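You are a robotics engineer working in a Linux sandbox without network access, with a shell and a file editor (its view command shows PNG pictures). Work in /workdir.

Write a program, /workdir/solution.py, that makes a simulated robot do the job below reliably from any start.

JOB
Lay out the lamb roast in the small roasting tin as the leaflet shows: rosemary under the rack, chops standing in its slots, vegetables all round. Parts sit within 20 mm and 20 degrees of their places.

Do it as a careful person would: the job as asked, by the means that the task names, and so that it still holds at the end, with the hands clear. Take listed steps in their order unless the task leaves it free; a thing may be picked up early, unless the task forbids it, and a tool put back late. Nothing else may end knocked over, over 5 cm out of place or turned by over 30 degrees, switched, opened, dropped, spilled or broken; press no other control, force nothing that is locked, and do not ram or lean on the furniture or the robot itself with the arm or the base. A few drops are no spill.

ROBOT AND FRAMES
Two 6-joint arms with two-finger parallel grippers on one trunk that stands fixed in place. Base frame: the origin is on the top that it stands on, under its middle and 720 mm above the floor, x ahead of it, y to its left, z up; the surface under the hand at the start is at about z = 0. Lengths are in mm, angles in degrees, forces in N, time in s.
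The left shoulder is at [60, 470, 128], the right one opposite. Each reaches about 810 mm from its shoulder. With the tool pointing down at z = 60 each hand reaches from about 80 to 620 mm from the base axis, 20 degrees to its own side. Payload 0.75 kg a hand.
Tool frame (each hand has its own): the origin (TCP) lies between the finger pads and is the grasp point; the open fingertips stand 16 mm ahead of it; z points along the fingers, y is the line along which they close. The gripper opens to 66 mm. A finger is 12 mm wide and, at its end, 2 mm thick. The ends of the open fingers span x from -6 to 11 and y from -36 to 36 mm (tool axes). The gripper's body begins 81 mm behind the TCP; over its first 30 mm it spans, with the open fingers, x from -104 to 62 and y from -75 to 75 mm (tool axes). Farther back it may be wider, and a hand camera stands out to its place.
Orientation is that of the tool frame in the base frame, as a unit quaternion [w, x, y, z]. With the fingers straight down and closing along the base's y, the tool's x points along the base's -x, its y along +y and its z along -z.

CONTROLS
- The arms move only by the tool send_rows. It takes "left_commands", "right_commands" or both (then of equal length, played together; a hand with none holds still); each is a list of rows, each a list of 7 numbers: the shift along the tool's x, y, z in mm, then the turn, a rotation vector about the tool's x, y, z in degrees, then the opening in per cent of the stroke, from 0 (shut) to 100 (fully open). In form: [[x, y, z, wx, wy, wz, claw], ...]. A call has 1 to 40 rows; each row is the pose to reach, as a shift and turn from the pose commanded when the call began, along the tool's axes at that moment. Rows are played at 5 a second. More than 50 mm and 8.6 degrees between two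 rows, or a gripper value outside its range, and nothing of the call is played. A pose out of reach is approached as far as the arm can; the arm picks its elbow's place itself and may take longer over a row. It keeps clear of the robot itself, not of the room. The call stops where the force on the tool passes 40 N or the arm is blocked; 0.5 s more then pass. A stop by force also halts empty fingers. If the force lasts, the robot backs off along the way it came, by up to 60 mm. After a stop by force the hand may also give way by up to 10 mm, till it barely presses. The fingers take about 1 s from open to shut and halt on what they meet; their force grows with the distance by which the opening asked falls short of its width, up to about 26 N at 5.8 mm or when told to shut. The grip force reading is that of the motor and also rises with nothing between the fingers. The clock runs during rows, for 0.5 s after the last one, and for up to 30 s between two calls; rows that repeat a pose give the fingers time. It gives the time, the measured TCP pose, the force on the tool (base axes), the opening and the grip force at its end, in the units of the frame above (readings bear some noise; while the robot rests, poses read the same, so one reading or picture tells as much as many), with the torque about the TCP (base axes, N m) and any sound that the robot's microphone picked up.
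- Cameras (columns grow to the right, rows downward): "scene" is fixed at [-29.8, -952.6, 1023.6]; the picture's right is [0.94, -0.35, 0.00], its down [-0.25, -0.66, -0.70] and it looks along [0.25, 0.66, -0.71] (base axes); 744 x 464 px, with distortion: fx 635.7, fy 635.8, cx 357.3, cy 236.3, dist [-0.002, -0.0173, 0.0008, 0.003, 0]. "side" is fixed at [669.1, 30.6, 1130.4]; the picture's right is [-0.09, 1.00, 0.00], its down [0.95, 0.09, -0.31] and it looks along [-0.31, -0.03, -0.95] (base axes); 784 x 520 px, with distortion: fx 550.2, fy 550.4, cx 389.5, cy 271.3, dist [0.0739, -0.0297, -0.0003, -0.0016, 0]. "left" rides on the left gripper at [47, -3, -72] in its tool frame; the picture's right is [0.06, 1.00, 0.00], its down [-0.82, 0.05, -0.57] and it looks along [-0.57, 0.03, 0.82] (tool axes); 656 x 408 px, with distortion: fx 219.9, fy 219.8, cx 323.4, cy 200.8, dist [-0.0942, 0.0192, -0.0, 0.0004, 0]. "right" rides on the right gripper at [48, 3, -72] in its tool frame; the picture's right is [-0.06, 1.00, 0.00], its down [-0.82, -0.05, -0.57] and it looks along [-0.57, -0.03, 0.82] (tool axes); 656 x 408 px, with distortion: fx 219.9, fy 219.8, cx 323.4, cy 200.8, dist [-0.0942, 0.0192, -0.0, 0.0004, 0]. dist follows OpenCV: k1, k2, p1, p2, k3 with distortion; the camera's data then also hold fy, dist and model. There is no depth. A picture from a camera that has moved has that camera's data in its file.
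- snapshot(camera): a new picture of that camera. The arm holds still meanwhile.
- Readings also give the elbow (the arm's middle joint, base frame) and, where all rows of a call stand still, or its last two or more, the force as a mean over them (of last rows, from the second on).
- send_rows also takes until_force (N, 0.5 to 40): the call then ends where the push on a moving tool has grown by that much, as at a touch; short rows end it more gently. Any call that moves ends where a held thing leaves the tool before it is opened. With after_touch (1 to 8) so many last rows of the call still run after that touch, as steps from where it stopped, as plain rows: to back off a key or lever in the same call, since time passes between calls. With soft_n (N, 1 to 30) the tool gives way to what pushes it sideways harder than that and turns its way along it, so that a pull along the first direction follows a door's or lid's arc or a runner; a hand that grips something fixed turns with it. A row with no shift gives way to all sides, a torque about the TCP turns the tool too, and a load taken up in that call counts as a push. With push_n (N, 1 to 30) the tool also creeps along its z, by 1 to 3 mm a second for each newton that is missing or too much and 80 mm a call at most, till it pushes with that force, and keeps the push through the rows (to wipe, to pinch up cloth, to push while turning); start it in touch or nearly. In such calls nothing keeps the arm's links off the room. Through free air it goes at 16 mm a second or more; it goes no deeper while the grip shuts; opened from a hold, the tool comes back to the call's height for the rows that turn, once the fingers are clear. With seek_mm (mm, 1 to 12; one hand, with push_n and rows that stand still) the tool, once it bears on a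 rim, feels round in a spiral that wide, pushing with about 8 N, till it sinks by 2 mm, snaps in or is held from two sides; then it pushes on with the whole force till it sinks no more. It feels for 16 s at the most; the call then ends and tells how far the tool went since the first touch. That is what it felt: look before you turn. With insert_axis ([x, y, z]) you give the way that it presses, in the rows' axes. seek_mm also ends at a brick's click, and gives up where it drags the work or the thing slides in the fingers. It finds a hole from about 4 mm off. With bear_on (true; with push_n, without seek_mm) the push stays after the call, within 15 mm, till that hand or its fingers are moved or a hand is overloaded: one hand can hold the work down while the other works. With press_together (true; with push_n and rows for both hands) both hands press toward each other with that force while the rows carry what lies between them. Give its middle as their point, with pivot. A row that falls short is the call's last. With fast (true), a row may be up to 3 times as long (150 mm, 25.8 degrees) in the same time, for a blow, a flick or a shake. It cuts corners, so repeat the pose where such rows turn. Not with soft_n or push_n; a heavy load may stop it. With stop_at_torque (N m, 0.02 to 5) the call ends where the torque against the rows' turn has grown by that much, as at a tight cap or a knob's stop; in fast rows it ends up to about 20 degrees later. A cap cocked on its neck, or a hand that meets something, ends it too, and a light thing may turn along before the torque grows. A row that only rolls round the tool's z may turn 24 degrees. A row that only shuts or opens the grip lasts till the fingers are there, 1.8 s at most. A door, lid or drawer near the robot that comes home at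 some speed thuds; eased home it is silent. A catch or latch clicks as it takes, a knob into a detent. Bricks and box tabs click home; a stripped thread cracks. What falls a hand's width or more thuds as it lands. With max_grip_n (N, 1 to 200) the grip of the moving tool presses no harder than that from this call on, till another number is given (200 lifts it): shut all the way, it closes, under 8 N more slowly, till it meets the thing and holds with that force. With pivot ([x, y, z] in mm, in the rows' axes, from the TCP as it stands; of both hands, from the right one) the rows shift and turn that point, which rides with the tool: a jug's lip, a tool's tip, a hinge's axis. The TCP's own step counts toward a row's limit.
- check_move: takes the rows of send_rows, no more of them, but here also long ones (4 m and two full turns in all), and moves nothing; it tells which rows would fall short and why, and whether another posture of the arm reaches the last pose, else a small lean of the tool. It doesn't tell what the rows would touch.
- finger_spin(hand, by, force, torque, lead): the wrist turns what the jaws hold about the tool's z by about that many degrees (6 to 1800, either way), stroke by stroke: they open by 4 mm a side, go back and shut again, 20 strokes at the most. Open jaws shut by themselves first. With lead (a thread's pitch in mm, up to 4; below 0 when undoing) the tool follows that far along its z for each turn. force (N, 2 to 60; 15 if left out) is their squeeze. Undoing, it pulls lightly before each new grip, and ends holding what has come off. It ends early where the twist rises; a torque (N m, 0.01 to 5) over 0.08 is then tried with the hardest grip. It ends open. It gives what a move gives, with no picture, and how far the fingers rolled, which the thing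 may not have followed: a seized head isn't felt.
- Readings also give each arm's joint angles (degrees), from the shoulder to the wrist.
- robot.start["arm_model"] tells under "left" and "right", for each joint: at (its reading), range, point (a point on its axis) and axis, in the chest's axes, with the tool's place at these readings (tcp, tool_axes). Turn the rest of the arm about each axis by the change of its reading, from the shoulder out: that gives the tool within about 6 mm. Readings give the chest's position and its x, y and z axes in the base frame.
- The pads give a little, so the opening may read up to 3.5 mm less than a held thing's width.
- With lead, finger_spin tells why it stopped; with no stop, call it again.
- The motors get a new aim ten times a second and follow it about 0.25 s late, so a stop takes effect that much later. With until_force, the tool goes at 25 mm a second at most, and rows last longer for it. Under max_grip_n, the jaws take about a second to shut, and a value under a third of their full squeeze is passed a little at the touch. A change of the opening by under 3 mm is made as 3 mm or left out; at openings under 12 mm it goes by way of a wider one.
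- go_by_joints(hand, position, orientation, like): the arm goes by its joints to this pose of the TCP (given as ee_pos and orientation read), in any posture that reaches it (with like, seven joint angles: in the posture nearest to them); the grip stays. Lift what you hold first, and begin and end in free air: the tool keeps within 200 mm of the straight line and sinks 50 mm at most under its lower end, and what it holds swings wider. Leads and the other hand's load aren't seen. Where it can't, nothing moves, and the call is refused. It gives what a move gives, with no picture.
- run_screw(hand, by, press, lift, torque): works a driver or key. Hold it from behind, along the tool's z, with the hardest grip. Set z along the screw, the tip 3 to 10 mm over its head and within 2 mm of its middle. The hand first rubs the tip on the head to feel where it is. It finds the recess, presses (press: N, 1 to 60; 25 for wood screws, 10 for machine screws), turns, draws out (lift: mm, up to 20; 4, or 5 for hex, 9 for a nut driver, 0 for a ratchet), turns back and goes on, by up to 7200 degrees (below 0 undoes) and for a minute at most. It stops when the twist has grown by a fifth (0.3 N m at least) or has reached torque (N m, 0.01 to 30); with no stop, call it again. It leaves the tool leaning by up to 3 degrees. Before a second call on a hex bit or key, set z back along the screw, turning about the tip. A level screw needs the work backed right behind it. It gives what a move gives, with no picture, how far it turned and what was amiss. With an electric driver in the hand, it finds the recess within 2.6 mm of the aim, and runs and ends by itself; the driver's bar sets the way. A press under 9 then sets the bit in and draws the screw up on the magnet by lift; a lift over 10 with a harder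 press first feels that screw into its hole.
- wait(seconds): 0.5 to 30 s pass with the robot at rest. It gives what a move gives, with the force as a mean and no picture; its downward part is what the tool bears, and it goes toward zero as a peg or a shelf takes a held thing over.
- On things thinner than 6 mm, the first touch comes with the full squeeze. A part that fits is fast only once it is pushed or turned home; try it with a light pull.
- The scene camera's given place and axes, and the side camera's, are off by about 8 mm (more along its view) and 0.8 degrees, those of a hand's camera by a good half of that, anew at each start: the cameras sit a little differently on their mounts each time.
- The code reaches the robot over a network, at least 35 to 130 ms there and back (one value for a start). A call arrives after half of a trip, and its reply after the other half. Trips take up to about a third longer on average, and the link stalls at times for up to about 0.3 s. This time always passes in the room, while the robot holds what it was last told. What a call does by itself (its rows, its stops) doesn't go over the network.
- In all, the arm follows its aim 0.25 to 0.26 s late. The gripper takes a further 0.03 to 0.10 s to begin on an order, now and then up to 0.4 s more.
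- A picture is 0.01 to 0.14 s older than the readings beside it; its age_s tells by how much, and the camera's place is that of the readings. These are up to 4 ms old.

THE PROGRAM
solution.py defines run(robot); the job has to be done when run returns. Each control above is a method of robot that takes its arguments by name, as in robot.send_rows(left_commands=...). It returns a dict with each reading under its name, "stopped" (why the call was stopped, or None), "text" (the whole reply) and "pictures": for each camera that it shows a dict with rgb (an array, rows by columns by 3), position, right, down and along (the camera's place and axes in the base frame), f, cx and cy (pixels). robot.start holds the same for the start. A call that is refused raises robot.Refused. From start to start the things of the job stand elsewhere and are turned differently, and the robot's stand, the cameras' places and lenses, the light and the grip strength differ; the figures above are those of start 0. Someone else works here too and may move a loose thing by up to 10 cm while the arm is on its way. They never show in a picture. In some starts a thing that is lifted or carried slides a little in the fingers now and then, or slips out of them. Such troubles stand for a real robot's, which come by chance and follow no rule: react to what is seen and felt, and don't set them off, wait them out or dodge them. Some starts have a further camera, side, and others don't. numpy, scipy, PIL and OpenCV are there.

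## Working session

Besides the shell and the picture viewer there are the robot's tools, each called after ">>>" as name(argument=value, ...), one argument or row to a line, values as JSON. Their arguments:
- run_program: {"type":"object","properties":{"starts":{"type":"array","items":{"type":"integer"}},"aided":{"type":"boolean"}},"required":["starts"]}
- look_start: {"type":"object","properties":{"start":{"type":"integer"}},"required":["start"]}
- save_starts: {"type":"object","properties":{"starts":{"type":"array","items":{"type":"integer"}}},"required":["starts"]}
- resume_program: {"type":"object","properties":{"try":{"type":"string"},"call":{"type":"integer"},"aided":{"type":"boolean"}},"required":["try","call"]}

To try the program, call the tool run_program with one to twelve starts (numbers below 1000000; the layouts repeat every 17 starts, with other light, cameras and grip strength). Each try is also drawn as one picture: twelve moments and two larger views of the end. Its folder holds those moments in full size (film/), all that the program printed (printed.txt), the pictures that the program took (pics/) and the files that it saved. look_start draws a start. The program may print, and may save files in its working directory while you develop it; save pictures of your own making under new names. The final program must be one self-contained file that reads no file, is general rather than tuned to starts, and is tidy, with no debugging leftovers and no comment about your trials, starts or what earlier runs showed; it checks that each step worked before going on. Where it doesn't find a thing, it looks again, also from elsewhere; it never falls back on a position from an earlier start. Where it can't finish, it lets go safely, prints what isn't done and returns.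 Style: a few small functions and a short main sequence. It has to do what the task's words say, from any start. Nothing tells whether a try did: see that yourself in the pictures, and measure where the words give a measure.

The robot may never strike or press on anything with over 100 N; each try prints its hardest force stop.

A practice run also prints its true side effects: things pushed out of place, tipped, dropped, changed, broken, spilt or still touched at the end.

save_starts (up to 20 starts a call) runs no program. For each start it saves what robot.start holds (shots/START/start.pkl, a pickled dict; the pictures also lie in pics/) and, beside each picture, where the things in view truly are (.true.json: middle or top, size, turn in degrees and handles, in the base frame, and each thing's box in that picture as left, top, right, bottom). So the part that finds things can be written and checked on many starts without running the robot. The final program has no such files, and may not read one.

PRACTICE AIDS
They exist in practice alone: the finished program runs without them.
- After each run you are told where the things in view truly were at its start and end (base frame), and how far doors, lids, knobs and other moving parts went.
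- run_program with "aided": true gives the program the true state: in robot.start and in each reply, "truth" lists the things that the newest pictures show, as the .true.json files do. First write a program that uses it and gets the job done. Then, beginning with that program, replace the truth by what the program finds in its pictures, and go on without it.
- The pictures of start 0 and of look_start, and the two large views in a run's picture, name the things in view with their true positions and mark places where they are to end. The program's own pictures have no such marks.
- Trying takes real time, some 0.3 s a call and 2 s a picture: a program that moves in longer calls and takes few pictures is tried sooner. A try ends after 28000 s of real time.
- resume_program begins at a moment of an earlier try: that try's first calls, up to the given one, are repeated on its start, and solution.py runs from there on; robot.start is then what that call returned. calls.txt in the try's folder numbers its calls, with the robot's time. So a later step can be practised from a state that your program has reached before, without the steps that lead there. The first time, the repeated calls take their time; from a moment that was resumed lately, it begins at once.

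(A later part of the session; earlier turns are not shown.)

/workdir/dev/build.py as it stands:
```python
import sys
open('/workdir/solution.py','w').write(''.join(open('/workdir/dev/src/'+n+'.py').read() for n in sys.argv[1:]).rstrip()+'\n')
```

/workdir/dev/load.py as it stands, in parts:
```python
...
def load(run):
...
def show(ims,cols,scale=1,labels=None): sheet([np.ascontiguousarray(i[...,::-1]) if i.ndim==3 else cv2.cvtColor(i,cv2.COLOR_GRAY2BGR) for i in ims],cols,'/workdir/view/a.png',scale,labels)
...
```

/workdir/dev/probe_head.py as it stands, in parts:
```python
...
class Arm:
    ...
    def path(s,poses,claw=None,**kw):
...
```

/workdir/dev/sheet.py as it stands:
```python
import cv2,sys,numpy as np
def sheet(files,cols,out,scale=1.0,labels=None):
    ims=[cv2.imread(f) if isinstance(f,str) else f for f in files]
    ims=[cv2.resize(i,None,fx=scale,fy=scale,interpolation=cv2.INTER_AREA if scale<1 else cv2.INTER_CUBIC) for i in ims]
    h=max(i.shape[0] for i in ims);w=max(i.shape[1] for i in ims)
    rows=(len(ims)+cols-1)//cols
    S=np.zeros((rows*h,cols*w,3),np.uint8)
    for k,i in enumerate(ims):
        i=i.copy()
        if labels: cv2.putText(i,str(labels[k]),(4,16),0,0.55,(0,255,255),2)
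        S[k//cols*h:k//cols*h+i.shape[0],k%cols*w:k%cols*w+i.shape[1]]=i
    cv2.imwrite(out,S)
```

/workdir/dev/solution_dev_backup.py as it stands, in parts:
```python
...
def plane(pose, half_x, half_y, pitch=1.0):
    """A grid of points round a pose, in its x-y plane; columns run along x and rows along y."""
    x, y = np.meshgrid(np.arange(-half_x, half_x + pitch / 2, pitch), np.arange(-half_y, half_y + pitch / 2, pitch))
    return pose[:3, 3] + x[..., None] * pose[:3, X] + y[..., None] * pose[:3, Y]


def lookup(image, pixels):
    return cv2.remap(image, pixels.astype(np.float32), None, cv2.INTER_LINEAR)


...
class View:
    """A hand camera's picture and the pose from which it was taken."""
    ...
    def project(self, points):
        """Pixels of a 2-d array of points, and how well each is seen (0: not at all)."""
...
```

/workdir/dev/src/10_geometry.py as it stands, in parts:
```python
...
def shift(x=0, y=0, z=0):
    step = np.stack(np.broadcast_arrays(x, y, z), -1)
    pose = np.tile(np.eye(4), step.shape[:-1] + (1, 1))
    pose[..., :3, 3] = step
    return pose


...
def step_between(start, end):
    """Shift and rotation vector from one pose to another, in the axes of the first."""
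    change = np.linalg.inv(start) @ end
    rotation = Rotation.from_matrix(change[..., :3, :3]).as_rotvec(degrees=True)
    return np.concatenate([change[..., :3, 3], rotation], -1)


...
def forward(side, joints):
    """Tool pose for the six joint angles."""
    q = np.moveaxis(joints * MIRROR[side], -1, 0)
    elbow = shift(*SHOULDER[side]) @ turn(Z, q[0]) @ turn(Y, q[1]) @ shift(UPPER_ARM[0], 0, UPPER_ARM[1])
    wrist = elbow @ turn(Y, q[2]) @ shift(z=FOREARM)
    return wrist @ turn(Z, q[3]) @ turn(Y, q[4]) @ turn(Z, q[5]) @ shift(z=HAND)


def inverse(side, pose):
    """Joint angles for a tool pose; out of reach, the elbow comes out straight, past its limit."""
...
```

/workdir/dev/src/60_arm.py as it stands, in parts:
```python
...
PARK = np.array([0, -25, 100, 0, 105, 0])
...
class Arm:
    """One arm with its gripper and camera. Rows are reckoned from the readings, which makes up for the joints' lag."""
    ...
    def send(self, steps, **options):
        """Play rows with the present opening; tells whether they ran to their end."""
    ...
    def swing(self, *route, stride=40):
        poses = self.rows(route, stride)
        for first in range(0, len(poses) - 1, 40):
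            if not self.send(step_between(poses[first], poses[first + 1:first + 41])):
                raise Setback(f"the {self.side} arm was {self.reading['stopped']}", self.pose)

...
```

```bash
cd /workdir/dev; cat src/50_planning* src/60_arm*
```

```text
# ---------------------------------------------------------------- planning

DETOUR = 4                                  # the cost of setting a part down on its way
HOPELESS = 3000                             # a cost at which a move is not tried
LOOKOUT, HOVER = 120, 65                    # heights over a grasp from which the hand camera looks
RAISE = np.array([0, -1, 0, 0, 0, 0])       # joint change that swings a whole arm up
FINGER = [(x, outer - radius, z, radius) for z, outer, radius, xs in (
    (15, 2, 1, (0, 7)), (8, 5.5, 2.5, (-2, 8)), (0, 9, 4.5, (-4, 7)), (-10, 13.5, 6, (-7, 8)),
    (-25, 20, 8, (-10, 10)), (-48, 27, 10, (-17, 0, 17)), (-65, 25, 10, (-12, 12))) for x in xs]
GRIPPER = ([(x, y, -88, 17) for x in (-10, 6) for y in range(-60, 61, 20)] + [(53, 0, -83, 17), (-50, 0, -122, 30)]
           + [(-88, y, -122, 33) for y in (-8, 8)] + [(0, 0, z, 48) for z in (-140, -175, -210)])
BASE = [(np.sqrt(131 ** 2 - (z - 20) ** 2), z) for z in range(5, 135, 10)] + [(70, z) for z in range(140, 200, 15)]
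MAST = [(60, 20), (55, 45)] + [(50, z) for z in range(60, 400, 20)]
ROBOT_BODY = np.concatenate([ring(radius, radius, radius, z, 10)[:, 0] + [x, y, 0]
                             for x, y, profile in ((60, 470, BASE), (60, -470, BASE), (0, 0, MAST)) for radius, z in profile])


def hand(gap):
    """The hand as spheres (x, y, z, radius) in the tool frame."""
    finger = np.array(FINGER) + [0, gap / 2, 0, 0]
    return np.r_[finger, finger * [1, -1, 1, 1], GRIPPER]


def above(pose, height):
    """The tool pose that lies higher by so much, along a way that passes between the fingers."""
    way = np.eye(3)[Z] - pose[..., Z, Y, None] * pose[..., :3, Y]
    return shift(*np.moveaxis(height * way, -1, 0)) @ pose


def lean(pose):
    """By how much a tool pose is off pointing straight down."""
    return np.degrees(np.arccos(np.clip(-pose[..., Z, Z], -1, 1)))


def extent(mask):
    """How far inside a map's mask each cell lies."""
    return 10 * ndimage.distance_transform_edt(mask)


class Room:
    """What a hand has to keep clear of: the parts, the robot, the leaflet and strange things.

    Ground that is neither bare nor among the parts counts as a strange thing, the taller the wider it is.
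    """

    def __init__(self, parts, bare, visited, shunned):
        self.bare, self.shunned = bare, shunned
        self.things = cKDTree(np.concatenate([part.points for part in parts] + [ROBOT_BODY]))
        outline = cv2.convexHull(np.transpose(cells(visited)[::-1]).astype(np.int32))
        strange = ~bare & (extent(cv2.fillConvexPoly(np.ones(bare.shape, np.uint8), outline, 0)) > 30)
        self.aside, self.tall = (extent(~strange) - 5).clip(0), (extent(strange) - 30).clip(60, 200)
        leaflet = (MAP[..., X] - LEAFLET[X, 3]) * LEAFLET[Z, X] / LEAFLET[X, X] * (np.abs(MAP[..., Y] + 70) < 370)
        self.ground = (leaflet - 20).clip(-20, 200)

    def clearance(self, poses, spheres, floor=0):
        centres = apply(poses, spheres[:, :3])
        height, at = centres[..., Z], cells(centres)
        gaps = (self.things.query(centres, distance_upper_bound=70)[0], height - self.ground[at].clip(floor),
                np.hypot(self.aside[at], (height - self.tall[at]).clip(0)))
        return (np.min(gaps, 0) - spheres[:, 3]).min(-1)

    def free_spots(self, kind):
        """Poses on bare ground between the arms at which a part can be set down on its way."""
        margin = extent(self.bare)
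        spots = MAP[(np.abs(MAP[..., Y]) < 380) & (MAP[..., X] < 560) & (length(MAP) > 110) & (margin > 20)]
        spots = spots[np.random.randint(len(spots), size=6000)]
        poses = shift(*spots.T) @ turn(Z, np.random.uniform(0, 360, len(spots))) @ kind.rest
        points = apply(poses, kind.body[::4])
        leeway = np.minimum(self.things.query(points, distance_upper_bound=20)[0], margin[cells(points)] - 6)
        leeway = leeway.min(1).clip(max=14)
        count = np.clip((leeway == 14).sum(), 40, 200 if kind.symmetry < 4 else 60)
        return poses[np.argsort(-leeway, kind="stable")[:count]]


def grasp_costs(arm, room, kind, poses, gap):
    """How awkward each grasp is on a part at each pose, by reach, clearance and lean: (pose, grasp, turn)."""
    tools = poses[:, None, None] @ kind.turns @ kind.grasps[:, None]
    joints = np.stack([arm.joints_for(above(tools, height)) for height in (0, kind.hover)])
    slack = np.minimum(joints - LOWEST, HIGHEST - joints).min((0, -1))
    usable = (slack > -1) & (lean(tools) < 63) & (np.abs(tools[..., Z, Y]) < 0.8)
    floors = np.broadcast_to(apply(poses, kind.body)[..., Z].min(1)[:, None, None], usable.shape)[usable, None]
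    clear = np.min([room.clearance(above(tools[usable], height), hand(gap), floors - 5) for height in (0, 20)], 0)
    costs = np.full(usable.shape, np.inf)
    costs[usable] = (np.exp((3 - slack[usable]) / 2) + np.exp((20 - joints[0, usable, ELBOW]) / 8)
                     + np.exp((2 - clear) / 1.5) + (lean(tools[usable]) / 40) ** 2)
    for failed in room.shunned:
        costs += 6 * (np.abs((tools - failed) * [30, 30, 30, 1]).max((-1, -2)) < 8)
    return costs


@dataclass
class Move:
    arm: object
    part: Part
    take: np.ndarray        # the tool's pose in the frame of the part as it lies
    target: np.ndarray      # where the part is to be set down
    put: np.ndarray         # the tool's pose in that frame
    cost: float


def plan_move(arms, room, part, goal):
    """The best way to bring a part to its goal, or else to a spot from which it can be brought there.

    A leg is some targets and the cost of all that follows a grasp, by arm, target, grasp and turn.
    """
    def costs(kind, poses, gap):
        return np.array([grasp_costs(arm, room, kind, poses, gap) for arm in arms])

    def leg_before(next_leg, resting):
        spots = room.free_spots(resting)
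        onward = costs(resting, spots, resting.opening).min(-1) + next_leg[1].min((1, 3))[:, None]
        doubtful = sum(length((spots - failed)[:, :2, 3]) < 100 for failed in room.shunned)
        return spots, costs(kind, spots, kind.release) + (DETOUR + onward.min((0, 2)) + 2 * doubtful)[:, None, None]

    def move_for(targets, put):
        total = take.min(-1) + put.min(-1)
        arm, target, grasp = np.unravel_index(total.argmin(), total.shape)
        ends = [kind.turns[table[grasp].argmin()] @ kind.grasps[grasp] for table in (take[arm, 0], put[arm, target])]
        return Move(arms[arm], part, ends[0], targets[target], ends[1], total.min())

    kind, upright = part.kind, part.kind.upright or part.kind
    take = costs(kind, part.pose[None], kind.opening)
    leeway = np.array([(0, 0), (5, 0), (-5, 0), (0, 5), (0, -5)][:5 if kind.convex else 1])
    goals = goal @ shift(*leeway.T)
    leg = goals, costs(upright, goals, upright.release) + length(leeway)[:, None, None] / 10
    moves = [] if kind.upright else [move_for(*leg)]
    for detours, resting in enumerate(dict.fromkeys([upright, kind]), 1):
        if all(move.cost > (2 * detours - 1) * DETOUR for move in moves):
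            leg = leg_before(leg, resting)
            moves.append(move_for(*leg))
    return min(moves, key=lambda move: move.cost)


def plan_vantage(arm, room, part, grasp):
    """Joint angles from which the camera looks down on a part, from the side and turned much as for a grasp."""
    axis = np.cross(grasp[:3, Z], [0, 0, -1])
    for share, side in itertools.product((1, 0.7, 0.4, 0), (90, -90, 50, -50, 0)):
        righted = nudge(np.r_[0, 0, 0, share * lean(grasp) * axis / (length(axis) + 1e-9)]) @ shift(*-grasp[:3, 3]) @ grasp
        vantage = shift(*part.middle) @ righted @ shift(-27, side, -165)
        joints = arm.joints_for(vantage)
        if np.all((joints > LOWEST) & (joints < HIGHEST)) and room.clearance(vantage, hand(STROKE)) > 20:
            return joints
    return lifted(arm, grasp, LOOKOUT)


def lifted(arm, pose, height):
    """Joint angles that hold the tool so much above a pose: straight up as far as the arm reaches, then swung up."""
    rises = np.linspace(0, height, 9)
    joints = arm.joints_for(above(pose, rises[:, None]))
    reached = max(0, np.cumprod(np.all((joints > LOWEST + 2) & (joints < HIGHEST - 2), -1)).sum() - 1)
    radius = length((pose[:3, 3] - SHOULDER[arm.side])[:2])
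    return np.clip(joints[reached] + RAISE * np.degrees((height - rises[reached]) / max(radius, 250)), LOWEST, HIGHEST)


def plan_route(arm, room, end, spheres):
    """Joint angles to pass on the way to an end: the hand rises no more than it needs to clear everything."""
    def cost(route):
        path = np.concatenate([np.linspace(a, b, count) for a, b, count in zip(route, route[1:], (5, 30, 5))])
        clear = room.clearance(true_tool(arm.side, path, arm.flaws), spheres)
        return np.exp((25 - clear) / 6).mean() + np.abs(np.diff(route, axis=0)).max(1).sum() / 300

    ups = [[lifted(arm, true_tool(arm.side, joints, arm.flaws), height) for height in (0, 40, 80, 130, 200)]
           + [np.clip(joints + 30 * RAISE, LOWEST, HIGHEST)] for joints in (arm.joints, end)]
    return min(([arm.joints, first, second, end] for first, second in itertools.product(*ups)), key=cost)[1:]


# ---------------------------------------------------------------- the arms

STROKE = 66
EMPTY = 3                       # fingers that shut closer than this hold nothing
TOUCH = 7                       # more upward force than the joints' friction accounts for
PARK = np.array([0, -25, 100, 0, 105, 0])


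class Setback(Exception):
    """A step did not go as planned: what went wrong, and at which pose of the hand or a part."""


class Arm:
    """One arm with its gripper and camera. Rows are reckoned from the readings, which makes up for the joints' lag."""

    def __init__(self, robot, side):
        self.robot, self.side, self.reading = robot, side, robot.start
        self.flaws, self.gains, self.opening = np.zeros(15), np.ones(3), STROKE
        self.holds = False

    @property
    def joints(self):
        return np.delete(self.reading[f"{self.side}_joint angles"], 2)

    @property
    def pose(self):
        return true_tool(self.side, self.joints, self.flaws)

    @property
    def gap(self):
        return self.reading[f"{self.side}_finger_gap"]

    @property
    def load(self):
        return self.reading[f"{self.side}_force"][Z]

    def joints_for(self, pose):
        return inverse(self.side, shift(*-self.flaws[12:]) @ pose) - self.flaws[:6]

    def send(self, steps, **options):
        """Play rows with the present opening; tells whether they ran to their end."""
        rows = [[*step, 100 * self.opening / STROKE] for step in np.asarray(steps, float).tolist()]
        try:
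            self.reading = self.robot.send_rows(**{f"{self.side}_commands": rows}, **options)
        except self.robot.Refused as refusal:
            raise Setback(f"a move was refused: {refusal}", self.pose) from refusal
        if self.gap < EMPTY or "left the tool" in (self.reading["stopped"] or ""):
            self.holds = False
        return not self.reading["stopped"]

    def rows(self, route, stride):
        """Poses to read on the way through joint angles, a stride apart at most, with two more to come to rest."""
        path = [self.joints]
        for end in route:
            fine = forward(self.side, np.linspace(path[-1], end, 21))
            steps = step_between(fine[:-1], fine[1:])
            count = 20 * max(length(steps[:, :3]).max(), 5 * length(steps[:, 3:]).max()) / stride
            path += list(np.linspace(path[-1], end, int(count) + 2)[1:])
        return forward(self.side, np.array(path + path[-1:] * 2))

    def swing(self, *route, stride=40):
        poses = self.rows(route, stride)
        for first in range(0, len(poses) - 1, 40):
            if not self.send(step_between(poses[first], poses[first + 1:first + 41])):
                raise Setback(f"the {self.side} arm was {self.reading['stopped']}", self.pose)

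    def feel(self, joints):
        """Take one small step down; tells whether the hand bears on something."""
        poses = self.rows([joints], 12)
        return not self.send(step_between(poses[0], poses[1:-1][:40])) or self.load > TOUCH

    def grip(self, opening, force=200):
        self.opening = opening
        self.holds = not opening
        self.send(np.zeros((1, 6)), max_grip_n=force)

    def look(self):
        picture = self.robot.snapshot(camera=self.side)["pictures"][self.side]
        view = View(self.side, self.joints, picture, self.flaws)
        view.rgb = (view.rgb * self.gains).astype(np.uint8)
        if self.gap < 60:
            view.clear = CLEAR * (np.arange(len(CLEAR)) < 145)[:, None].astype(np.uint8)
        return view
```

```bash
cd /workdir/dev; cat src/70_job* src/debug.py
```

```text
# ---------------------------------------------------------------- keeping track of the table

SURVEY = np.array([[54, 28, 46, 9, 100, 128], [31, 37, 29, 5, 116, 77], [55, 7, 76, 6, 111, -74],
                   [68, -18, 114, -42, 64, -80], [50, 9, 81, -38, 102, -110], [19, -23, 114, -27, 66, -150],
                   [-15, 17, 63, 5, 95, 138], [-34, 15, 67, 10, 83, 152], [-44, -30, 113, 3, 85, 93],
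                   [-22, -21, 108, 2, 112, -18], [14, 22, 47, 0, 105, 0]])
TOLERANCE = 17                  # mm and degrees; the rest of what the job allows is for errors of measurement


@dataclass(eq=False)
class Place:
    kind: Kind
    pose: np.ndarray            # in the tin's frame; a chop's in that of the rack


FLOOR = shift(z=2.5)
LAYOUT = ([Place(SPRIG, FLOOR @ shift(0, y)) for y in (-14, 16)] + [Place(RACK, FLOOR)]
          + [Place(STANDING_CHOP, shift(x, 0, 24.5)) for x in (62, 31, 0, -31, -62)]
          + [Place(POTATO, FLOOR @ shift(x, y)) for x in (-122, 122) for y in (-80, 80)]
          + [Place(TOMATO, FLOOR @ shift(x, y)) for x in (-61, 61) for y in (-80, 80)]
          + [Place(PEPPER, FLOOR @ shift(0, y) @ turn(Z, 45)) for y in (-80, 80)]
          + [Place(ONION, FLOOR @ shift(x, 0)) for x in (-122, 122)])


def elsewhere(joints):
    """Joint angles for much the same view from another side."""
    return joints + np.random.uniform(-1, 1, 6) * [4, 0, 0, 4, 0, 10]


def survey(arms, stations):
    """Picture the whole table with both hand cameras, calibrate the arms by it and return the views."""
    views = []
    arms[1].swing(PARK)
    for arm in arms:
        arm.gains = np.ones(3)
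        for joints in stations:
            with suppress(Setback):
                arm.swing(joints)
            views.append(arm.look())
        arm.swing(PARK)
    flaws = calibrate(views)
    for arm in arms:
        own = [view for view in views if view.side == arm.side]
        arm.flaws, arm.gains = flaws[arm.side], white_balance(own)
        for view in own:
            view.rgb = (view.rgb * arm.gains).astype(np.uint8)
    return views


def nearest_turn(kind, pose, other):
    """Of the poses that look the same, the one that is turned most like another."""
    return max(pose @ kind.turns, key=lambda turned: turned[:3, X] @ other[:3, X])


def lies_over(part, base):
    local, size = apply(np.linalg.inv(base.pose), part.middle[None])[0], base.kind.body.max(0)
    return part is not base and np.all(np.abs(local[:2]) < size[:2])


class Table:
    """Where the parts are, and how to get about among them."""

    def __init__(self, arms, views, parts):
        self.arms, self.stations, self.parts = arms, views, parts
        self.tin = self.all(TIN)[0]
        self.tin.pose = min(self.tin.pose @ TIN.turns, key=lambda pose: min(
            length((pose @ shift(0, -80))[:3, 3] - shoulder) for shoulder in SHOULDER.values()))
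        self.bare = bare_ground(views, self.tin)
        self.visited = np.concatenate([part.points for part in parts])
        self.shunned = []       # poses at which something went wrong
        self.doubted = []       # parts that have been looked for once more since the last good move
        self.newest = None      # the part that has just been brought into the tin

    def all(self, kind):
        return [part for part in self.parts if part.kind.name == kind.name]

    def room(self, without=None):
        return Room([part for part in self.parts if part is not without], self.bare, self.visited, self.shunned)

    def goal(self, place):
        if place.kind is STANDING_CHOP and self.all(RACK):
            return nearest_turn(RACK, self.all(RACK)[0].pose, self.tin.pose) @ place.pose
        return self.tin.pose @ place.pose

    def place_of(self, part):
        """The place at which a part sits, or None."""
        def miss(place):
            goal = self.goal(place)
            step = step_between(goal, nearest_turn(part.kind, part.pose, goal))
            return length(step[:3]), length(step[3:])

        place = min((place for place in LAYOUT if place.kind is part.kind), key=miss, default=None)
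        return place if place and max(miss(place)) < (part.kind.leeway if part is self.newest else TOLERANCE) else None

    def open_places(self):
        filled = [self.place_of(part) for part in self.parts]
        return [place for place in LAYOUT if place not in filled]

    def loose(self, kind):
        return [part for part in self.all(kind) if not self.place_of(part)]

    def travel(self, arm, joints, held=None):
        """Bring an arm to joint angles, clear of everything; the other arm makes way first."""
        for other in self.arms:
            if other is not arm and np.abs(other.joints - PARK).max() > 8:
                other.swing(*plan_route(other, self.room(), PARK, hand(STROKE)))
        spheres = hand(max(arm.gap, arm.opening))
        if held:
            load = apply(np.linalg.inv(arm.pose), held.points[::max(1, len(held.points) // 40)])
            spheres = np.r_[spheres, np.c_[load, np.zeros(len(load))]]
        arm.swing(*plan_route(arm, self.room(held), joints, spheres))

    def look_at(self, arm, part, grasp):
        self.travel(arm, plan_vantage(arm, self.room(), part, part.pose @ grasp))
        return arm.look()

    def refit(self, part, views, share, held=None):
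        """The part as new views show it near its known pose; None where they show less than a share of that spot."""
        screens = [other.points for other in self.parts if other is not part and (
            other is held or other.kind is STANDING_CHOP is not part.kind)]
        views = [view.without(screens) for view in views]
        if in_view(part, views) < share:
            return None
        kind = replace(part.kind, share=part.kind.share / 3) if part.kind.convex else part.kind
        found = fit(kind, part.pose, views, (3, 3, 1.2, 0, 0, kind.play))
        if self.empty_rack(part) and not held:
            found = best_slot(found, views)
        elif found.belief < 1.15 and kind not in (TIN, RACK) and not self.in_rack(part):
            wider = fit(kind, part.pose, views, (8, 8, 1.2, 0, 0, 2 * kind.play))
            log("  wider %.2f %.2f" % (found.belief, wider.belief))
            found = wider if wider.belief > 1.15 * found.belief else found
        log("  see", part.kind.name, "%.2f" % found.belief, step_between(part.pose, found.pose)[[0, 1, 2, 5]], "at", found.pose[:3, 3], "%.1f" % in_view(part, views))
        return found

    def in_rack(self, part):
        return any(lies_over(part, rack) for rack in self.all(RACK))

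    def empty_rack(self, part):
        return part.kind is RACK and not any(map(self.in_rack, self.all(CHOP)))

    def confirm(self, part, views, least=0.55, held=None):
        """Correct a part's pose by new views. If they do not bear it out, that is a setback, once."""
        found = self.refit(part, views, 0.15, held)
        if found and found.belief < least and part not in self.doubted:
            self.doubted.append(part)
            raise Setback(f"the {part.kind.name} is not where it was", shift(*part.middle))
        if found and found.belief > 0.7 and part is not self.tin:
            part.pose, part.belief = found.pose, found.belief

    def look_round(self, spot=None):
        """Look at a spot from several sides, or at the whole table, and bring the knowledge up to date."""
        stations, views = self.stations, []
        if spot is not None:
            around = plane(shift(*spot[:2], 20), 100, 100, 50)
            stations = sorted(stations, key=lambda view: -view.project(around)[1].clip(0, 1).mean())[:6]
        for arm in sorted(self.arms, key=lambda arm: -np.abs(arm.joints - PARK).max()):
            for station in self.stations:
                if station.side == arm.side and station in stations:
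                    with suppress(Setback):
                        self.travel(arm, elsewhere(station.joints))
                    views.append(arm.look())
        self.update(views)

    def update(self, views):
        """Correct the known parts, forget those that are gone and look for the missing ones."""
        for part in sorted(self.parts, key=lambda part: (part.kind is not TIN, part.kind is RACK)):
            if part.kind is SPRIG and self.in_rack(part):
                continue
            found = self.refit(part, views, 0.4 if part.kind in (TIN, RACK) else 0.8)
            if found and found.belief > (RACK.sure if self.empty_rack(part) else 0.75):
                part.pose, part.belief = found.pose, found.belief
            elif found and part is self.tin:
                self.follow_tin(views)
            elif found and (part.kind is not RACK or self.empty_rack(part)):
                self.parts.remove(part)
        slots = [self.goal(place) for place in self.open_places() if place.kind is STANDING_CHOP and self.all(RACK)]
        self.parts = find_parts(views, self.parts, slots, [pose[:3, 3] for pose in self.shunned[::-1][:3]])
        self.visited = np.concatenate([self.visited] + [part.points for part in self.parts])
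        log("  known", " ".join(part.kind.name[:2] for part in self.parts))

    def follow_tin(self, views):
        """Find the tin where it has been pushed to; what is in it has gone along."""
        found = max((locate(TIN, pose, views) for pose in seeds(TIN, views, self.tin.middle, 330, 330, 3)),
                    key=lambda part: part.belief, default=Part(TIN, self.tin.pose))
        if found.belief > 0.75:
            push = nearest_turn(TIN, found.pose, self.tin.pose) @ np.linalg.inv(self.tin.pose)
            for part in [part for part in self.parts if lies_over(part, self.tin)] + [self.tin]:
                part.pose = push @ part.pose


def find_table(arms):
    """Survey the table, from other sides again if the tin or many of the parts are not found."""
    for stations in SURVEY, [elsewhere(joints) for joints in SURVEY], [elsewhere(joints) for joints in SURVEY]:
        views = survey(arms, stations)
        parts = find_parts(views)
        if any(part.kind is TIN for part in parts) and len(parts) > len(LAYOUT) - 4:
            return Table(arms, views, parts)
    raise Setback("the tin and its parts were not found", arms[0].pose)


# ---------------------------------------------------------------- moving the parts

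def descend(arm, pose, short):
    """Come down in small steps to a touch, or till so much short of a pose. Returns the miss; sideways counts double."""
    for height in 53, 44, 35, 26, 17, 10, 6, 3, 0, -3, -6:
        if (arm.pose - pose)[Z, 3] < short or arm.feel(lifted(arm, pose, height)):
            break
    log("  down", arm.reading[arm.side + "_force"][Z], (arm.pose - pose)[:3, 3], step_between(pose, arm.pose)[3:])
    miss = length((arm.pose - pose)[:3, 3] * [2, 2, 1])
    if arm.load > TOUCH:
        ease(arm)
        log("  eased", arm.load, (arm.pose - pose)[:3, 3])
    return miss


def ease(arm):
    """Take the hand's weight off what it has touched."""
    for _ in range(4):
        if arm.load > TOUCH / 2:
            arm.send([step_between(arm.pose, above(arm.pose, 2.5))] * 2)


def rise(arm, height):
    arm.swing(*(lifted(arm, arm.pose, share * height) for share in (0.3, 0.6, 1)), stride=20)


def take(table, move):
    """Pick a part up, once two views agree on where it is. Returns the tool's pose in the part's frame."""
    arm, part = move.arm, move.part
    views = [table.look_at(arm, part, move.take)]
    table.confirm(part, views)
    table.travel(arm, lifted(arm, part.pose @ move.take, HOVER))
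    table.confirm(part, views + [arm.look()], max(0.7 * part.belief, part.kind.sure))
    arm.opening, aim = part.kind.opening, part.pose @ move.take
    short, leeway = (-1, 20) if part.kind is SPRIG else (2.5, 13)
    if descend(arm, aim, short) > leeway:
        raise Setback(f"the fingers did not get round the {part.kind.name}", aim)
    arm.grip(0, part.kind.force)
    for _ in range(4):
        if arm.gap > part.kind.width:
            log("  ease", arm.gap)
            arm.send([step_between(arm.pose, above(arm.pose, 3))] * 6)
    log("  gap", arm.gap, arm.reading[arm.side + "_grasp_force"])
    arm.holds = arm.holds and arm.gap <= part.kind.width
    if not arm.holds:
        raise Setback(f"the fingers did not close on the {part.kind.name}", aim)
    part.pose = shift(*step_between(aim, arm.pose)[Y] * aim[:3, Y]) @ part.pose
    return np.linalg.inv(part.pose) @ arm.pose


def put(table, move, grasp, target):
    """Carry the held part to a target and let go of it there. Over the rack it goes by what the camera sees below."""
    arm, part = move.arm, move.part
    racks = table.all(RACK) if part.kind is STANDING_CHOP and table.in_rack(Part(part.kind, target)) else []
    rise(arm, HOVER)
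    for height in LOOKOUT, HOVER:
        if not arm.holds:
            raise Setback(f"the {part.kind.name} slipped", arm.pose)
        part.pose = arm.pose @ np.linalg.inv(grasp)
        if height == LOOKOUT:
            table.travel(arm, lifted(arm, target @ grasp, height), part)
        else:
            arm.swing(lifted(arm, target @ grasp, height), stride=20)
        part.pose = arm.pose @ np.linalg.inv(grasp)
        for rack in racks:
            slot = np.linalg.inv(rack.pose) @ target
            table.confirm(rack, [arm.look()], 0.4, part)
            target = rack.pose @ slot
    log("  gap", arm.gap)
    upright = target[Z, Z] > 0.7
    if descend(arm, target @ grasp, -3 if upright and not part.kind.convex else 1.5) > 15:
        raise Setback(f"the {part.kind.name} did not get down to its place", target @ grasp)
    arm.grip(part.kind.release)
    part.pose = target
    if upright and part.kind.upright:
        part.kind = part.kind.upright


def withdraw(table, move):
    """Lift the hand clear. What it still holds is first lowered to a touch, and has to be found anew."""
    arm = move.arm
    if not arm.opening:
        table.parts.remove(move.part)
        for _ in range(30):
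            if not arm.holds or arm.load > TOUCH or arm.feel(lifted(arm, arm.pose, -8)):
                break
        arm.grip(move.part.kind.release)
    try:
        if arm.opening < STROKE:
            rise(arm, HOVER + 10)
    finally:
        arm.opening = STROKE


def transfer(table, move):
    """Move one part and check it. If it cannot be put where it is meant to go, it is put back."""
    arm, part = move.arm, move.part
    table.newest = None if lies_over(part, table.tin) else part
    try:
        grasp, origin = take(table, move), part.pose
        try:
            put(table, move, grasp, move.target @ move.put @ np.linalg.inv(move.take))
        except Setback:
            if arm.holds:
                put(table, move, grasp, origin)
            raise
    finally:
        withdraw(table, move)
    table.doubted.clear()
    if lies_over(part, table.tin):
        views = [table.look_at(arm, part, grasp)]
        table.confirm(table.tin, views, 0.3)
        table.confirm(part, views, 0.85 * part.kind.sure)


def next_move(table, places):
    """The easiest move toward the first open place. A part that is astray in the tin goes first, to the nearest one."""
    place, parts = places[0], table.loose(places[0].kind)
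    astray = [(part, other) for part in parts for other in places if other.kind is place.kind and lies_over(part, table.tin)]
    if astray:
        part, place = min(astray, key=lambda pair: length(pair[0].middle - table.goal(pair[1])[:3, 3]))
        parts = [part]
    parts = [part for part in parts if part.kind is STANDING_CHOP] or parts
    move = min((plan_move(table.arms, table.room(part), part, table.goal(place)) for part in parts), key=lambda m: m.cost)
    log(move.part.kind.name, move.arm.side, "%.1f" % move.cost, move.part.middle, "->", move.target[:3, 3], "lean %.0f %.0f" % (lean(move.part.pose @ move.take), lean(move.target @ move.put)))
    if move.cost > HOPELESS:
        raise Setback(f"no hand can get at the {move.part.kind.name}", shift(*move.part.middle))
    return move


def lay_out(table):
    """Fill the places in their order, till a look at the whole tin shows them all filled or there is no way on."""
    searches = setbacks = 0
    for _ in range(80):
        places = table.open_places()
        try:
            if not places:
                table.newest = None
                table.look_round(table.tin.middle)
                if not table.open_places():
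                    return
            elif table.loose(places[0].kind):
                transfer(table, next_move(table, places))
                searches = 0
            elif searches < 3:
                table.look_round()
                searches += 1
            else:
                return
        except Setback as setback:
            print(f"Looking again: {setback.args[0]}")
            log("SETBACK", setback.args[0][:150])
            setbacks += 1
            table.shunned.append(setback.args[1])
            table.look_round(setback.args[1][:3, 3])
            if setbacks > 15:
                return


def run(robot):
    arms = [Arm(robot, side) for side in SHOULDER]
    try:
        table = find_table(arms)
    except Setback as setback:
        print(f"Nothing is done: {setback.args[0]}")
        return
    lay_out(table)
    for arm in arms:
        with suppress(Setback):
            table.travel(arm, PARK)
    undone = [place.kind.name for place in table.open_places()]
    print(f"Not in place: {', '.join(undone)}" if undone else "The roast is laid out.")




import pickle as _pickle, time as _time, traceback as _tb
np.set_printoptions(precision=1, suppress=True, linewidth=200)
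_LINES = []
def log(*a):
    _LINES.append("%d " % len(_LOG.log) + " ".join(str(x) for x in a))
class _Log:
    def __init__(s, robot):
        s.r = robot; s.start = robot.start; s.Refused = robot.Refused; s.log = [("start", {}, s.strip(robot.start))]
    def strip(s, o):
        return {k: ({c: {a: b for a, b in p.items() if a != "rgb"} for c, p in v.items()} if k == "pictures" else v) for k, v in o.items()}
    def __getattr__(s, name):
        def call(**kw):
            o = getattr(s.r, name)(**kw); s.log.append((name, kw, s.strip(o))); return o
        return call
_run = run
_STATE = {}
_table_init = Table.__init__
def _init(self, arms, views, parts):
    _table_init(self, arms, views, parts); _STATE["table"] = self
    _STATE["dump"] = dict(flaws={a.side: a.flaws for a in arms}, gains={a.side: a.gains for a in arms}, bare=self.bare, first=[(p.kind.name, p.pose, p.belief) for p in self.parts], poses=[v.pose for v in views])
    log("found", " ".join("%s%.0f" % (p.kind.name[:2], 10 * p.belief) for p in self.parts))
Table.__init__ = _init
def run(robot):
    global _LOG
    _LOG = r = _Log(robot); t = _time.process_time()
    try: _run(r)
    except Exception: print(_tb.format_exc()[-900:])
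    finally:
        if _STATE: _pickle.dump(dict(_STATE["dump"], last=[(p.kind.name, p.pose, p.belief) for p in _STATE["table"].parts]), open("state.pkl", "wb"))
        _pickle.dump(r.log, open("log.pkl", "wb")); open("lines.txt", "w").write("\n".join(_LINES) + "\n"); print("calls", len(r.log), "cpu", round(_time.process_time() - t))
```

```bash
cd /workdir/dev; cat src/exp4.py; ls /workdir/runs/020_start90 /workdir/runs/020_start90/pics | head -60; cat /workdir/runs/020_start90/printed.txt | head -40; cat pics.py; cat ed.py
```

```text
def run(robot):
    arm = Arm(robot, "right"); arm.swing(PARK)
    for q in ([19.3, 30, 40, 0, 106.9, 28.2], [19.3, 55.8, 18.7, 0, 106.9, 28.2], [19.5, 41.7, 52.2, 0, 89.2, 29.8], [19.3, 55.8, 18.7, 0, 106.9, 28.2], [19.5, 44, 50.2, 0, 89.2, 29.8]):
        arm.swing(np.array(q)); line = [arm.reading["right_ee_pos"]]
        for n in range(3):
            p = robot.snapshot(camera="right")["pictures"]["right"]; line.append(np.round(p["position"], 1).tolist())
            arm.reading = robot.wait(seconds=0.7)
        print(line, arm.reading["right_ee_pos"])
/workdir/runs/020_start90:
calls.txt
film
film.png
pics
printed.txt
solution.py

/workdir/runs/020_start90/pics:
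000_left.json
000_left.png
000_right.json
000_right.png
000_scene.json
000_scene.png
000_side.json
000_side.png
004_right.json
004_right.png
006_right.json
006_right.png
008_right.json
008_right.png
012_right.json
012_right.png
014_right.json
014_right.png
016_right.json
016_right.png
020_right.json
020_right.png
022_right.json
022_right.png
024_right.json
024_right.png
028_right.json
028_right.png
030_right.json
030_right.png
032_right.json
032_right.png
036_right.json
036_right.png
038_right.json
038_right.png
040_right.json
040_right.png
[[522.2, -306.8, 258.1], [473.5, -297.4, 328.2], [473.6, -297.4, 328.3], [473.8, -297.4, 328.3]] [523.0, -306.6, 258.5]
[[596.4, -283.8, 111.6], [552.8, -272.6, 186.1], [552.5, -273.0, 204.1], [552.5, -273.0, 203.7]] [598.5, -283.2, 131.6]
[[559.3, -293.1, 93.2], [517.1, -280.4, 166.6], [516.5, -280.6, 163.4], [517.4, -280.1, 165.1]] [559.0, -293.0, 90.9]
[[594.0, -281.8, 114.2], [551.3, -270.3, 186.5], [551.9, -270.2, 191.0], [551.5, -270.2, 189.4]] [594.7, -281.4, 116.4]
[[568.4, -291.2, 93.8], [524.7, -279.1, 167.0], [523.7, -279.4, 163.5], [524.7, -279.1, 165.1]] [568.0, -291.2, 91.7]
# python pics.py run cols scale first last [rows]   (first,last = numbers in log.pkl)
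import sys,glob,cv2,pickle
from sheet import sheet
run=sys.argv[1];cols=int(sys.argv[2]);sc=float(sys.argv[3]);log=pickle.load(open(f'/workdir/runs/{run}/log.pkl','rb'))
F=[f for f in sorted(glob.glob(f'/workdir/runs/{run}/pics/*.png'),key=lambda f:int(f.split('/')[-1].split('_')[0])) if '/000_' not in f]
K=[k for k,l in enumerate(log) if l[0]=='snapshot'];want=[tuple(map(int,(r+'-'+r).split('-')[:2])) for r in sys.argv[4].split(',')]
S=[(k,f) for k,f in zip(K,F) if any(a<=k<=b for a,b in want)]
ims=[cv2.resize(cv2.imread(f),(656,408)) for k,f in S]
if len(sys.argv)>5: ims=[i[:int(sys.argv[5]),110:540] for i in ims]
sheet(ims,cols,'/workdir/view/a.png',sc,[str(k) for k,f in S]);print(len(S))
def sub(f,a,b,n=1):
    f=[x for x in __import__('glob').glob('/workdir/dev/src/'+f+'*.py')][0]
    s=open(f).read(); assert s.count(a)>=1,(f,a); open(f,'w').write(s.replace(a,b) if n==0 else s.replace(a,b,n))
def block(f,a,b,new):
    f=[x for x in __import__('glob').glob('/workdir/dev/src/'+f+'*.py')][0]
    s=open(f).read();i=s.index(a);j=s.index(b,i) if b else len(s);open(f,'w').write(s[:i]+new+s[j:])
```

```bash
cd /workdir/dev; cat load.py; cat /workdir/runs/020_start90/calls.txt | head -45; python - <<'E'
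import json
for k in (12,14,16,20,22,24,28,30,32):
    j=json.load(open(f'/workdir/runs/020_start90/pics/{k:03d}_right.json')); print(k,{a:b for a,b in j.items() if a in('position','along','age_s')})
E
```

```text
import pickle,sys,time,os
os.environ['OMP_NUM_THREADS']='1';os.environ['OPENBLAS_NUM_THREADS']='1'
import glob
for _f in sorted(glob.glob('/workdir/dev/src/[0-9]*.py')): exec(compile(open(_f).read(),_f,'exec'))
KINDS=[k for f in FAMILIES for k in f]
log=lambda *a:None
from sheet import sheet
np.set_printoptions(precision=2,suppress=True,linewidth=200)
def load(run):
    log=pickle.load(open(f'/workdir/runs/{run}/log.pkl','rb'));V=[];truth={};files=[f for f in sorted(glob.glob(f'/workdir/runs/{run}/pics/*.png'),key=lambda f:int(f.split('/')[-1].split('_')[0])) if '/000_' not in f]
    for k,(name,kw,o) in enumerate(log):
        if 'left_ee_pos' in o: last=o
        for t in o.get('truth',[]): truth[t['name'],tuple(t['centre'])]=t
        if name=='snapshot':
            side=kw['camera'];p=dict(o['pictures'][side],rgb=cv2.imread(files[len(V)])[...,::-1].copy())
            V.append((side,np.delete(last.get(side+'_joint angles',[0]*7),2),p,k))
    return log,V,list(truth.values())
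def show(ims,cols,scale=1,labels=None): sheet([np.ascontiguousarray(i[...,::-1]) if i.ndim==3 else cv2.cvtColor(i,cv2.COLOR_GRAY2BGR) for i in ims],cols,'/workdir/view/a.png',scale,labels)
def calibrated(st):
    log,V,truth=load(f'008_start{st}');fl,poses,P=pickle.load(open(f'/workdir/dev/cal{st}.pkl','rb'))
    views=[View(s,q,p,fl[s]) for s,q,p,k in V]
    for v,p in zip(views,poses): v.pose=p
    for side in SHOULDER:
        own=[v for v in views if v.side==side];g=white_balance(own)
        for v in own: v.rgb=(v.rgb*g).astype('u1')
    return views,truth,P
def ortho(views,grid,pw=4):
    A=np.zeros(grid.shape);W=np.zeros(grid.shape[:2])+1e-30
    for v in views:
        px,w=v.project(grid);w=w**pw;A+=lookup(v.rgb,px)*w[...,None];W+=w
    return (A/W[...,None]).astype('u1')
def crop(v,c,half=42,pitch=.4):
    c=np.array(c,float);w=c-v.pose[:3,3];w/=length(w);r=np.cross(w,[0,0,1.]);r/=length(r);P=shift(*c);P[:3,:3]=np.c_[r,np.cross(w,r),w]
    g=plane(P,half,half,pitch);px,q=v.project(g);return cv2.remap(v.rgb,px.astype('f4'),None,cv2.INTER_CUBIC),P,np.degrees(np.arccos(-w[2]))
def best(views,c,n):
    q=np.array([v.project(np.array([[c]],float))[1][0,0] for v in views]);return [views[i] for i in np.argsort(-q)[:n] if q[i]>0]
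def overlay(kind,pose,views,n=2,size=200):
    out=[];mid=apply(pose,kind.body).mean(0);r=length(kind.body-kind.body.mean(0)).max()+10
    q=[v.project(apply(pose,kind.body)[None])[1].mean() for v in views]
    for k in np.argsort(q)[::-1][:n]:
        c=Closeup(views[k],kind,mid,r);s=size/c.image.shape[0];im=cv2.resize(c.image,(size,size),interpolation=cv2.INTER_CUBIC)
        P=c.pixels(pose,kind.edges[:,0])
        for p in P: cv2.circle(im,tuple(int(round(a)) for a in ((p+.5)*s-.5)*4),3,(0,255,255),-1,shift=2)
        if kind.convex: cv2.polylines(im,[cv2.convexHull((((c.pixels(pose,kind.body)+.5)*s-.5)*4).round().astype('i4'))],True,(255,0,255),1,shift=2)
        out.append(im)
    return out
def yaw(p): return np.degrees(np.arctan2(p[1,0],p[0,0]))
def tilt(p): return np.degrees(np.arccos(np.clip(p[2,2],-1,1)))
def runviews(run,ks):
    """calibrated views of a run by log number (number of the snapshot call)"""
    log=pickle.load(open(f'/workdir/runs/{run}/log.pkl','rb'));S=pickle.load(open(f'/workdir/runs/{run}/state.pkl','rb'))
    files=[f for f in sorted(glob.glob(f'/workdir/runs/{run}/pics/*.png'),key=lambda f:int(f.split('/')[-1].split('_')[0])) if '/000_' not in f];n=0;out={}
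    for k,(name,kw,o) in enumerate(log):
        if 'left_ee_pos' in o: last=o
        if name=='snapshot':
            if ks is None or k in ks:
                side=kw['camera'];p=dict(o['pictures'][side],rgb=cv2.imread(files[n])[...,::-1].copy())
                v=View(side,np.delete(last[side+'_joint angles'],2),p,S['flaws'][side]);v.rgb=(v.rgb*S['gains'][side]).astype('u1');v.gap=last[side+'_finger_gap'];v.truth=o.get('truth',[]);v.k=k
                if v.gap<60: v.clear=CLEAR*(np.arange(len(CLEAR))<145)[:,None].astype('u1')
                out[k]=v
            n+=1
    return out,log,S
def standing_cases(run):
    """(views, pose at release) for each pick of a standing chop, the pose from the truth corrected by the tin's offset"""
    L=[l.split() for l in open(f'/workdir/runs/{run}/lines.txt')];out=[]
    for i,l in enumerate(L):
        if l[1]=='chop' and ' '.join(l).split(']')[0].split()[-1].startswith(('40.','39.','41.')): out.append([int(L[i+j][0])-1 for j in (1,2) if L[i+j][1]=='see'])
    return out
def survey_views(run):
    V,log,S=runviews(run,range(52));V=[V[k] for k in sorted(V)][:22]
    for v,p in zip(V,S['poses']): v.pose=p
    return V,log,S
K={k.name:k for k in KINDS[::-1]}
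1 3.6 s send_rows
2 6.4 s send_rows
3 6.4 s snapshot
4 7.7 s wait
5 7.7 s snapshot
6 9.0 s wait
7 9.1 s snapshot
8 10.3 s wait
9 12.1 s send_rows
10 12.1 s snapshot
11 13.4 s wait
12 13.4 s snapshot
13 14.7 s wait
14 14.8 s snapshot
15 16.0 s wait
16 17.6 s send_rows
17 17.6 s snapshot
18 18.9 s wait
19 18.9 s snapshot
20 20.2 s wait
21 20.2 s snapshot
22 21.5 s wait
23 22.9 s send_rows
24 22.9 s snapshot
25 24.2 s wait
26 24.2 s snapshot
27 25.5 s wait
28 25.5 s snapshot
29 26.8 s wait
30 28.2 s send_rows
31 28.2 s snapshot
32 29.5 s wait
33 29.5 s snapshot
34 30.8 s wait
35 30.8 s snapshot
36 32.1 s wait
12 {'position': [552.8, -272.6, 186.1], 'along': [0.5298, -0.1322, -0.8378], 'age_s': 0.084}
14 {'position': [552.5, -273.0, 204.1], 'along': [0.5621, -0.1205, -0.8183], 'age_s': 0.094}
16 {'position': [552.5, -273.0, 203.7], 'along': [0.561, -0.1208, -0.819], 'age_s': 0.08}
20 {'position': [517.1, -280.4, 166.6], 'along': [0.5113, -0.1522, -0.8458], 'age_s': 0.097}
22 {'position': [516.5, -280.6, 163.4], 'along': [0.4992, -0.1562, -0.8523], 'age_s': 0.083}
24 {'position': [517.4, -280.1, 165.1], 'along': [0.5045, -0.1544, -0.8495], 'age_s': 0.07}
28 {'position': [551.3, -270.3, 186.5], 'along': [0.5182, -0.1385, -0.844], 'age_s': 0.073}
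30 {'position': [551.9, -270.2, 191.0], 'along': [0.5316, -0.1337, -0.8364], 'age_s': 0.083}
32 {'position': [551.5, -270.2, 189.4], 'along': [0.5266, -0.1357, -0.8392], 'age_s': 0.092}
```

```bash
cd /workdir/dev; cat > t_swing.py <<'E'
from load import *
import json
S=pickle.load(open('/workdir/runs/019_start90/state.pkl','rb'))
ims=[]
for ks in ((12,14,16),(20,22,24),(28,30,32),(36,38,40)):
    for k in ks:
        j=json.load(open(f'/workdir/runs/020_start90/pics/{k:03d}_right.json'));j['rgb']=cv2.imread(f'/workdir/runs/020_start90/pics/{k:03d}_right.png')[...,::-1].copy()
        told=shift(*j['position']);told[:3,:3]=np.transpose([j[a] for a in('right','down','along')])
        seat=shift(47.55,2.8,-71.6);seat[:3,:3]=Rotation.from_matrix(np.transpose([[-.06,1,0],[-.82,-.05,-.57],[-.57,-.03,.82]])).as_matrix()
        q=inverse('right',told@np.linalg.inv(seat))
        v=View('right',q,j,S['flaws']['right']);g=plane(shift(600,-280,20),90,90,.7)
        im=lookup(v.rgb,v.project(g)[0]);cv2.drawMarker(im,(128,128),(255,255,0),0,30);ims.append(im)
show(ims,6,1,[str(k) for k in(12,14,16,20,22,24,28,30,32,36,38,40)])
E
python t_swing.py
```

```text
(no output)
```

View /workdir/view/a.png

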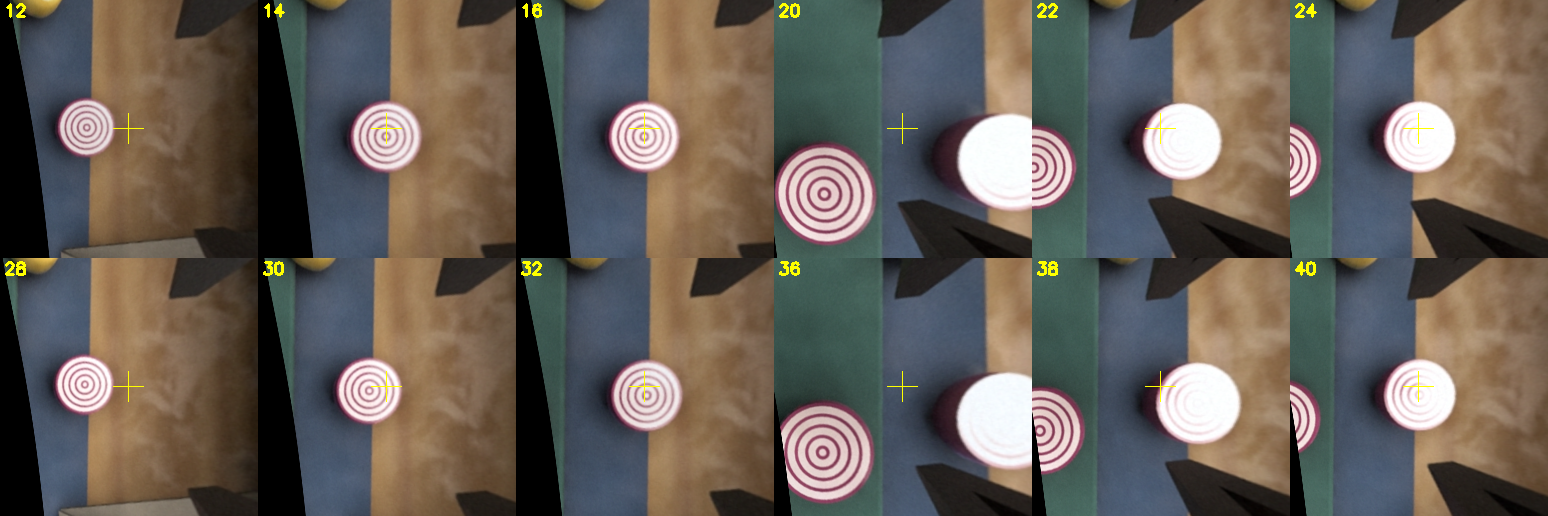

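```bash
cd /workdir/dev; cat > src/exp5.py <<'E'
import pickle
def run(robot):
    arm = Arm(robot, "right"); arm.swing(PARK); out = []
    A, B, C = np.array([19.3, 30, 40, 0, 106.9, 28.2]), np.array([19.3, 55.8, 18.7, 0, 106.9, 28.2]), np.array([19.5, 41.7, 52.2, 0, 89.2, 29.8])
    def shots(tag, n):
        for k in range(n):
            o = robot.snapshot(camera="right"); p = o["pictures"]["right"]
            out.append((tag, o.get("clock"), o.get("right_joint angles"), arm.reading["right_joint angles"], p))
    def slow(end, n):
        s = np.linspace(0, 1, n + 1); path = arm.joints + (end - arm.joints) * s[:, None]
        poses = forward("right", np.r_[path, path[-1:], path[-1:]]); arm.send(step_between(poses[0], poses[1:]))
    def rest():
        arm.reading = robot.wait(seconds=4)
    arm.swing(A); arm.swing(B); rest(); arm.swing(C); shots("fast", 14); rest()
    for n in (7, 14):
        slow(B, n); shots("B%d" % n, 2); rest(); shots("rest", 1); slow(C, n); shots("C%d" % n, 2); rest()
    pickle.dump(out, open("out.pkl", "wb"))
E
python build.py 10_geometry 20_views 30_parts 40_finding 50_planning 60_arm exp5
```

```text
(no output)
```

>>> run_program(
  starts=[90],
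)

```text
start 90: the program ran to its end; ended at 51 s after 38 calls; force stops 0; side effects: none; picture: runs/021_start90/film.png
truly, at the start (base frame, mm): small roasting tin middle [340.0, 60.0, 23.0], turned -90.0 degrees; long rosemary sprig middle [121.0, 227.0, 5.0], turned -67.0 degrees; long rosemary sprig middle [425.0, 399.0, 17.0], turned 1.0 degrees; wire chop rack middle [599.0, 413.0, 29.0], turned -18.0 degrees; lamb chop middle [238.0, 520.0, 23.0], turned -15.0 degrees; lamb chop middle [328.0, 520.0, 23.0], turned -17.0 degrees; lamb chop middle [414.0, 515.0, 23.0], turned -14.0 degrees; lamb chop middle [231.0, 370.0, 23.0], turned 165.0 degrees; lamb chop middle [308.0, 367.0, 23.0], turned 162.0 degrees; potato round middle [162.0, 63.0, 12.0], turned 7.0 degrees; potato round middle [143.0, -325.0, 12.0], turned -158.0 degrees; potato round middle [400.0, -444.0, 12.0], turned 46.0 degrees; potato round middle [545.0, -397.0, 19.0], turned -3.0 degrees; tomato half middle [290.0, -305.0, 26.0], turned -166.0 degrees; tomato half middle [140.0, -233.0, 14.0], turned -2.0 degrees; tomato half middle [517.0, -8.0, 14.0], turned -64.0 degrees
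truly, at the end (base frame, mm): small roasting tin middle [340.0, 60.0, 23.0], turned -90.0 degrees; long rosemary sprig middle [121.0, 227.0, 5.0], turned -67.0 degrees; long rosemary sprig middle [425.0, 399.0, 17.0], turned 1.0 degrees; wire chop rack middle [599.0, 413.0, 29.0], turned -18.0 degrees; lamb chop middle [238.0, 520.0, 23.0], turned -15.0 degrees; lamb chop middle [328.0, 520.0, 23.0], turned -17.0 degrees; lamb chop middle [414.0, 515.0, 23.0], turned -14.0 degrees; lamb chop middle [231.0, 370.0, 23.0], turned 165.0 degrees; lamb chop middle [308.0, 367.0, 23.0], turned 162.0 degrees; potato round middle [162.0, 63.0, 12.0], turned 7.0 degrees; potato round middle [143.0, -325.0, 12.0], turned -158.0 degrees; potato round middle [400.0, -444.0, 12.0], turned 46.0 degrees; potato round middle [545.0, -397.0, 19.0], turned -3.0 degrees; tomato half middle [290.0, -305.0, 26.0], turned -166.0 degrees; tomato half middle [140.0, -233.0, 14.0], turned -2.0 degrees; tomato half middle [517.0, -8.0, 14.0], turned -64.0 degrees
```

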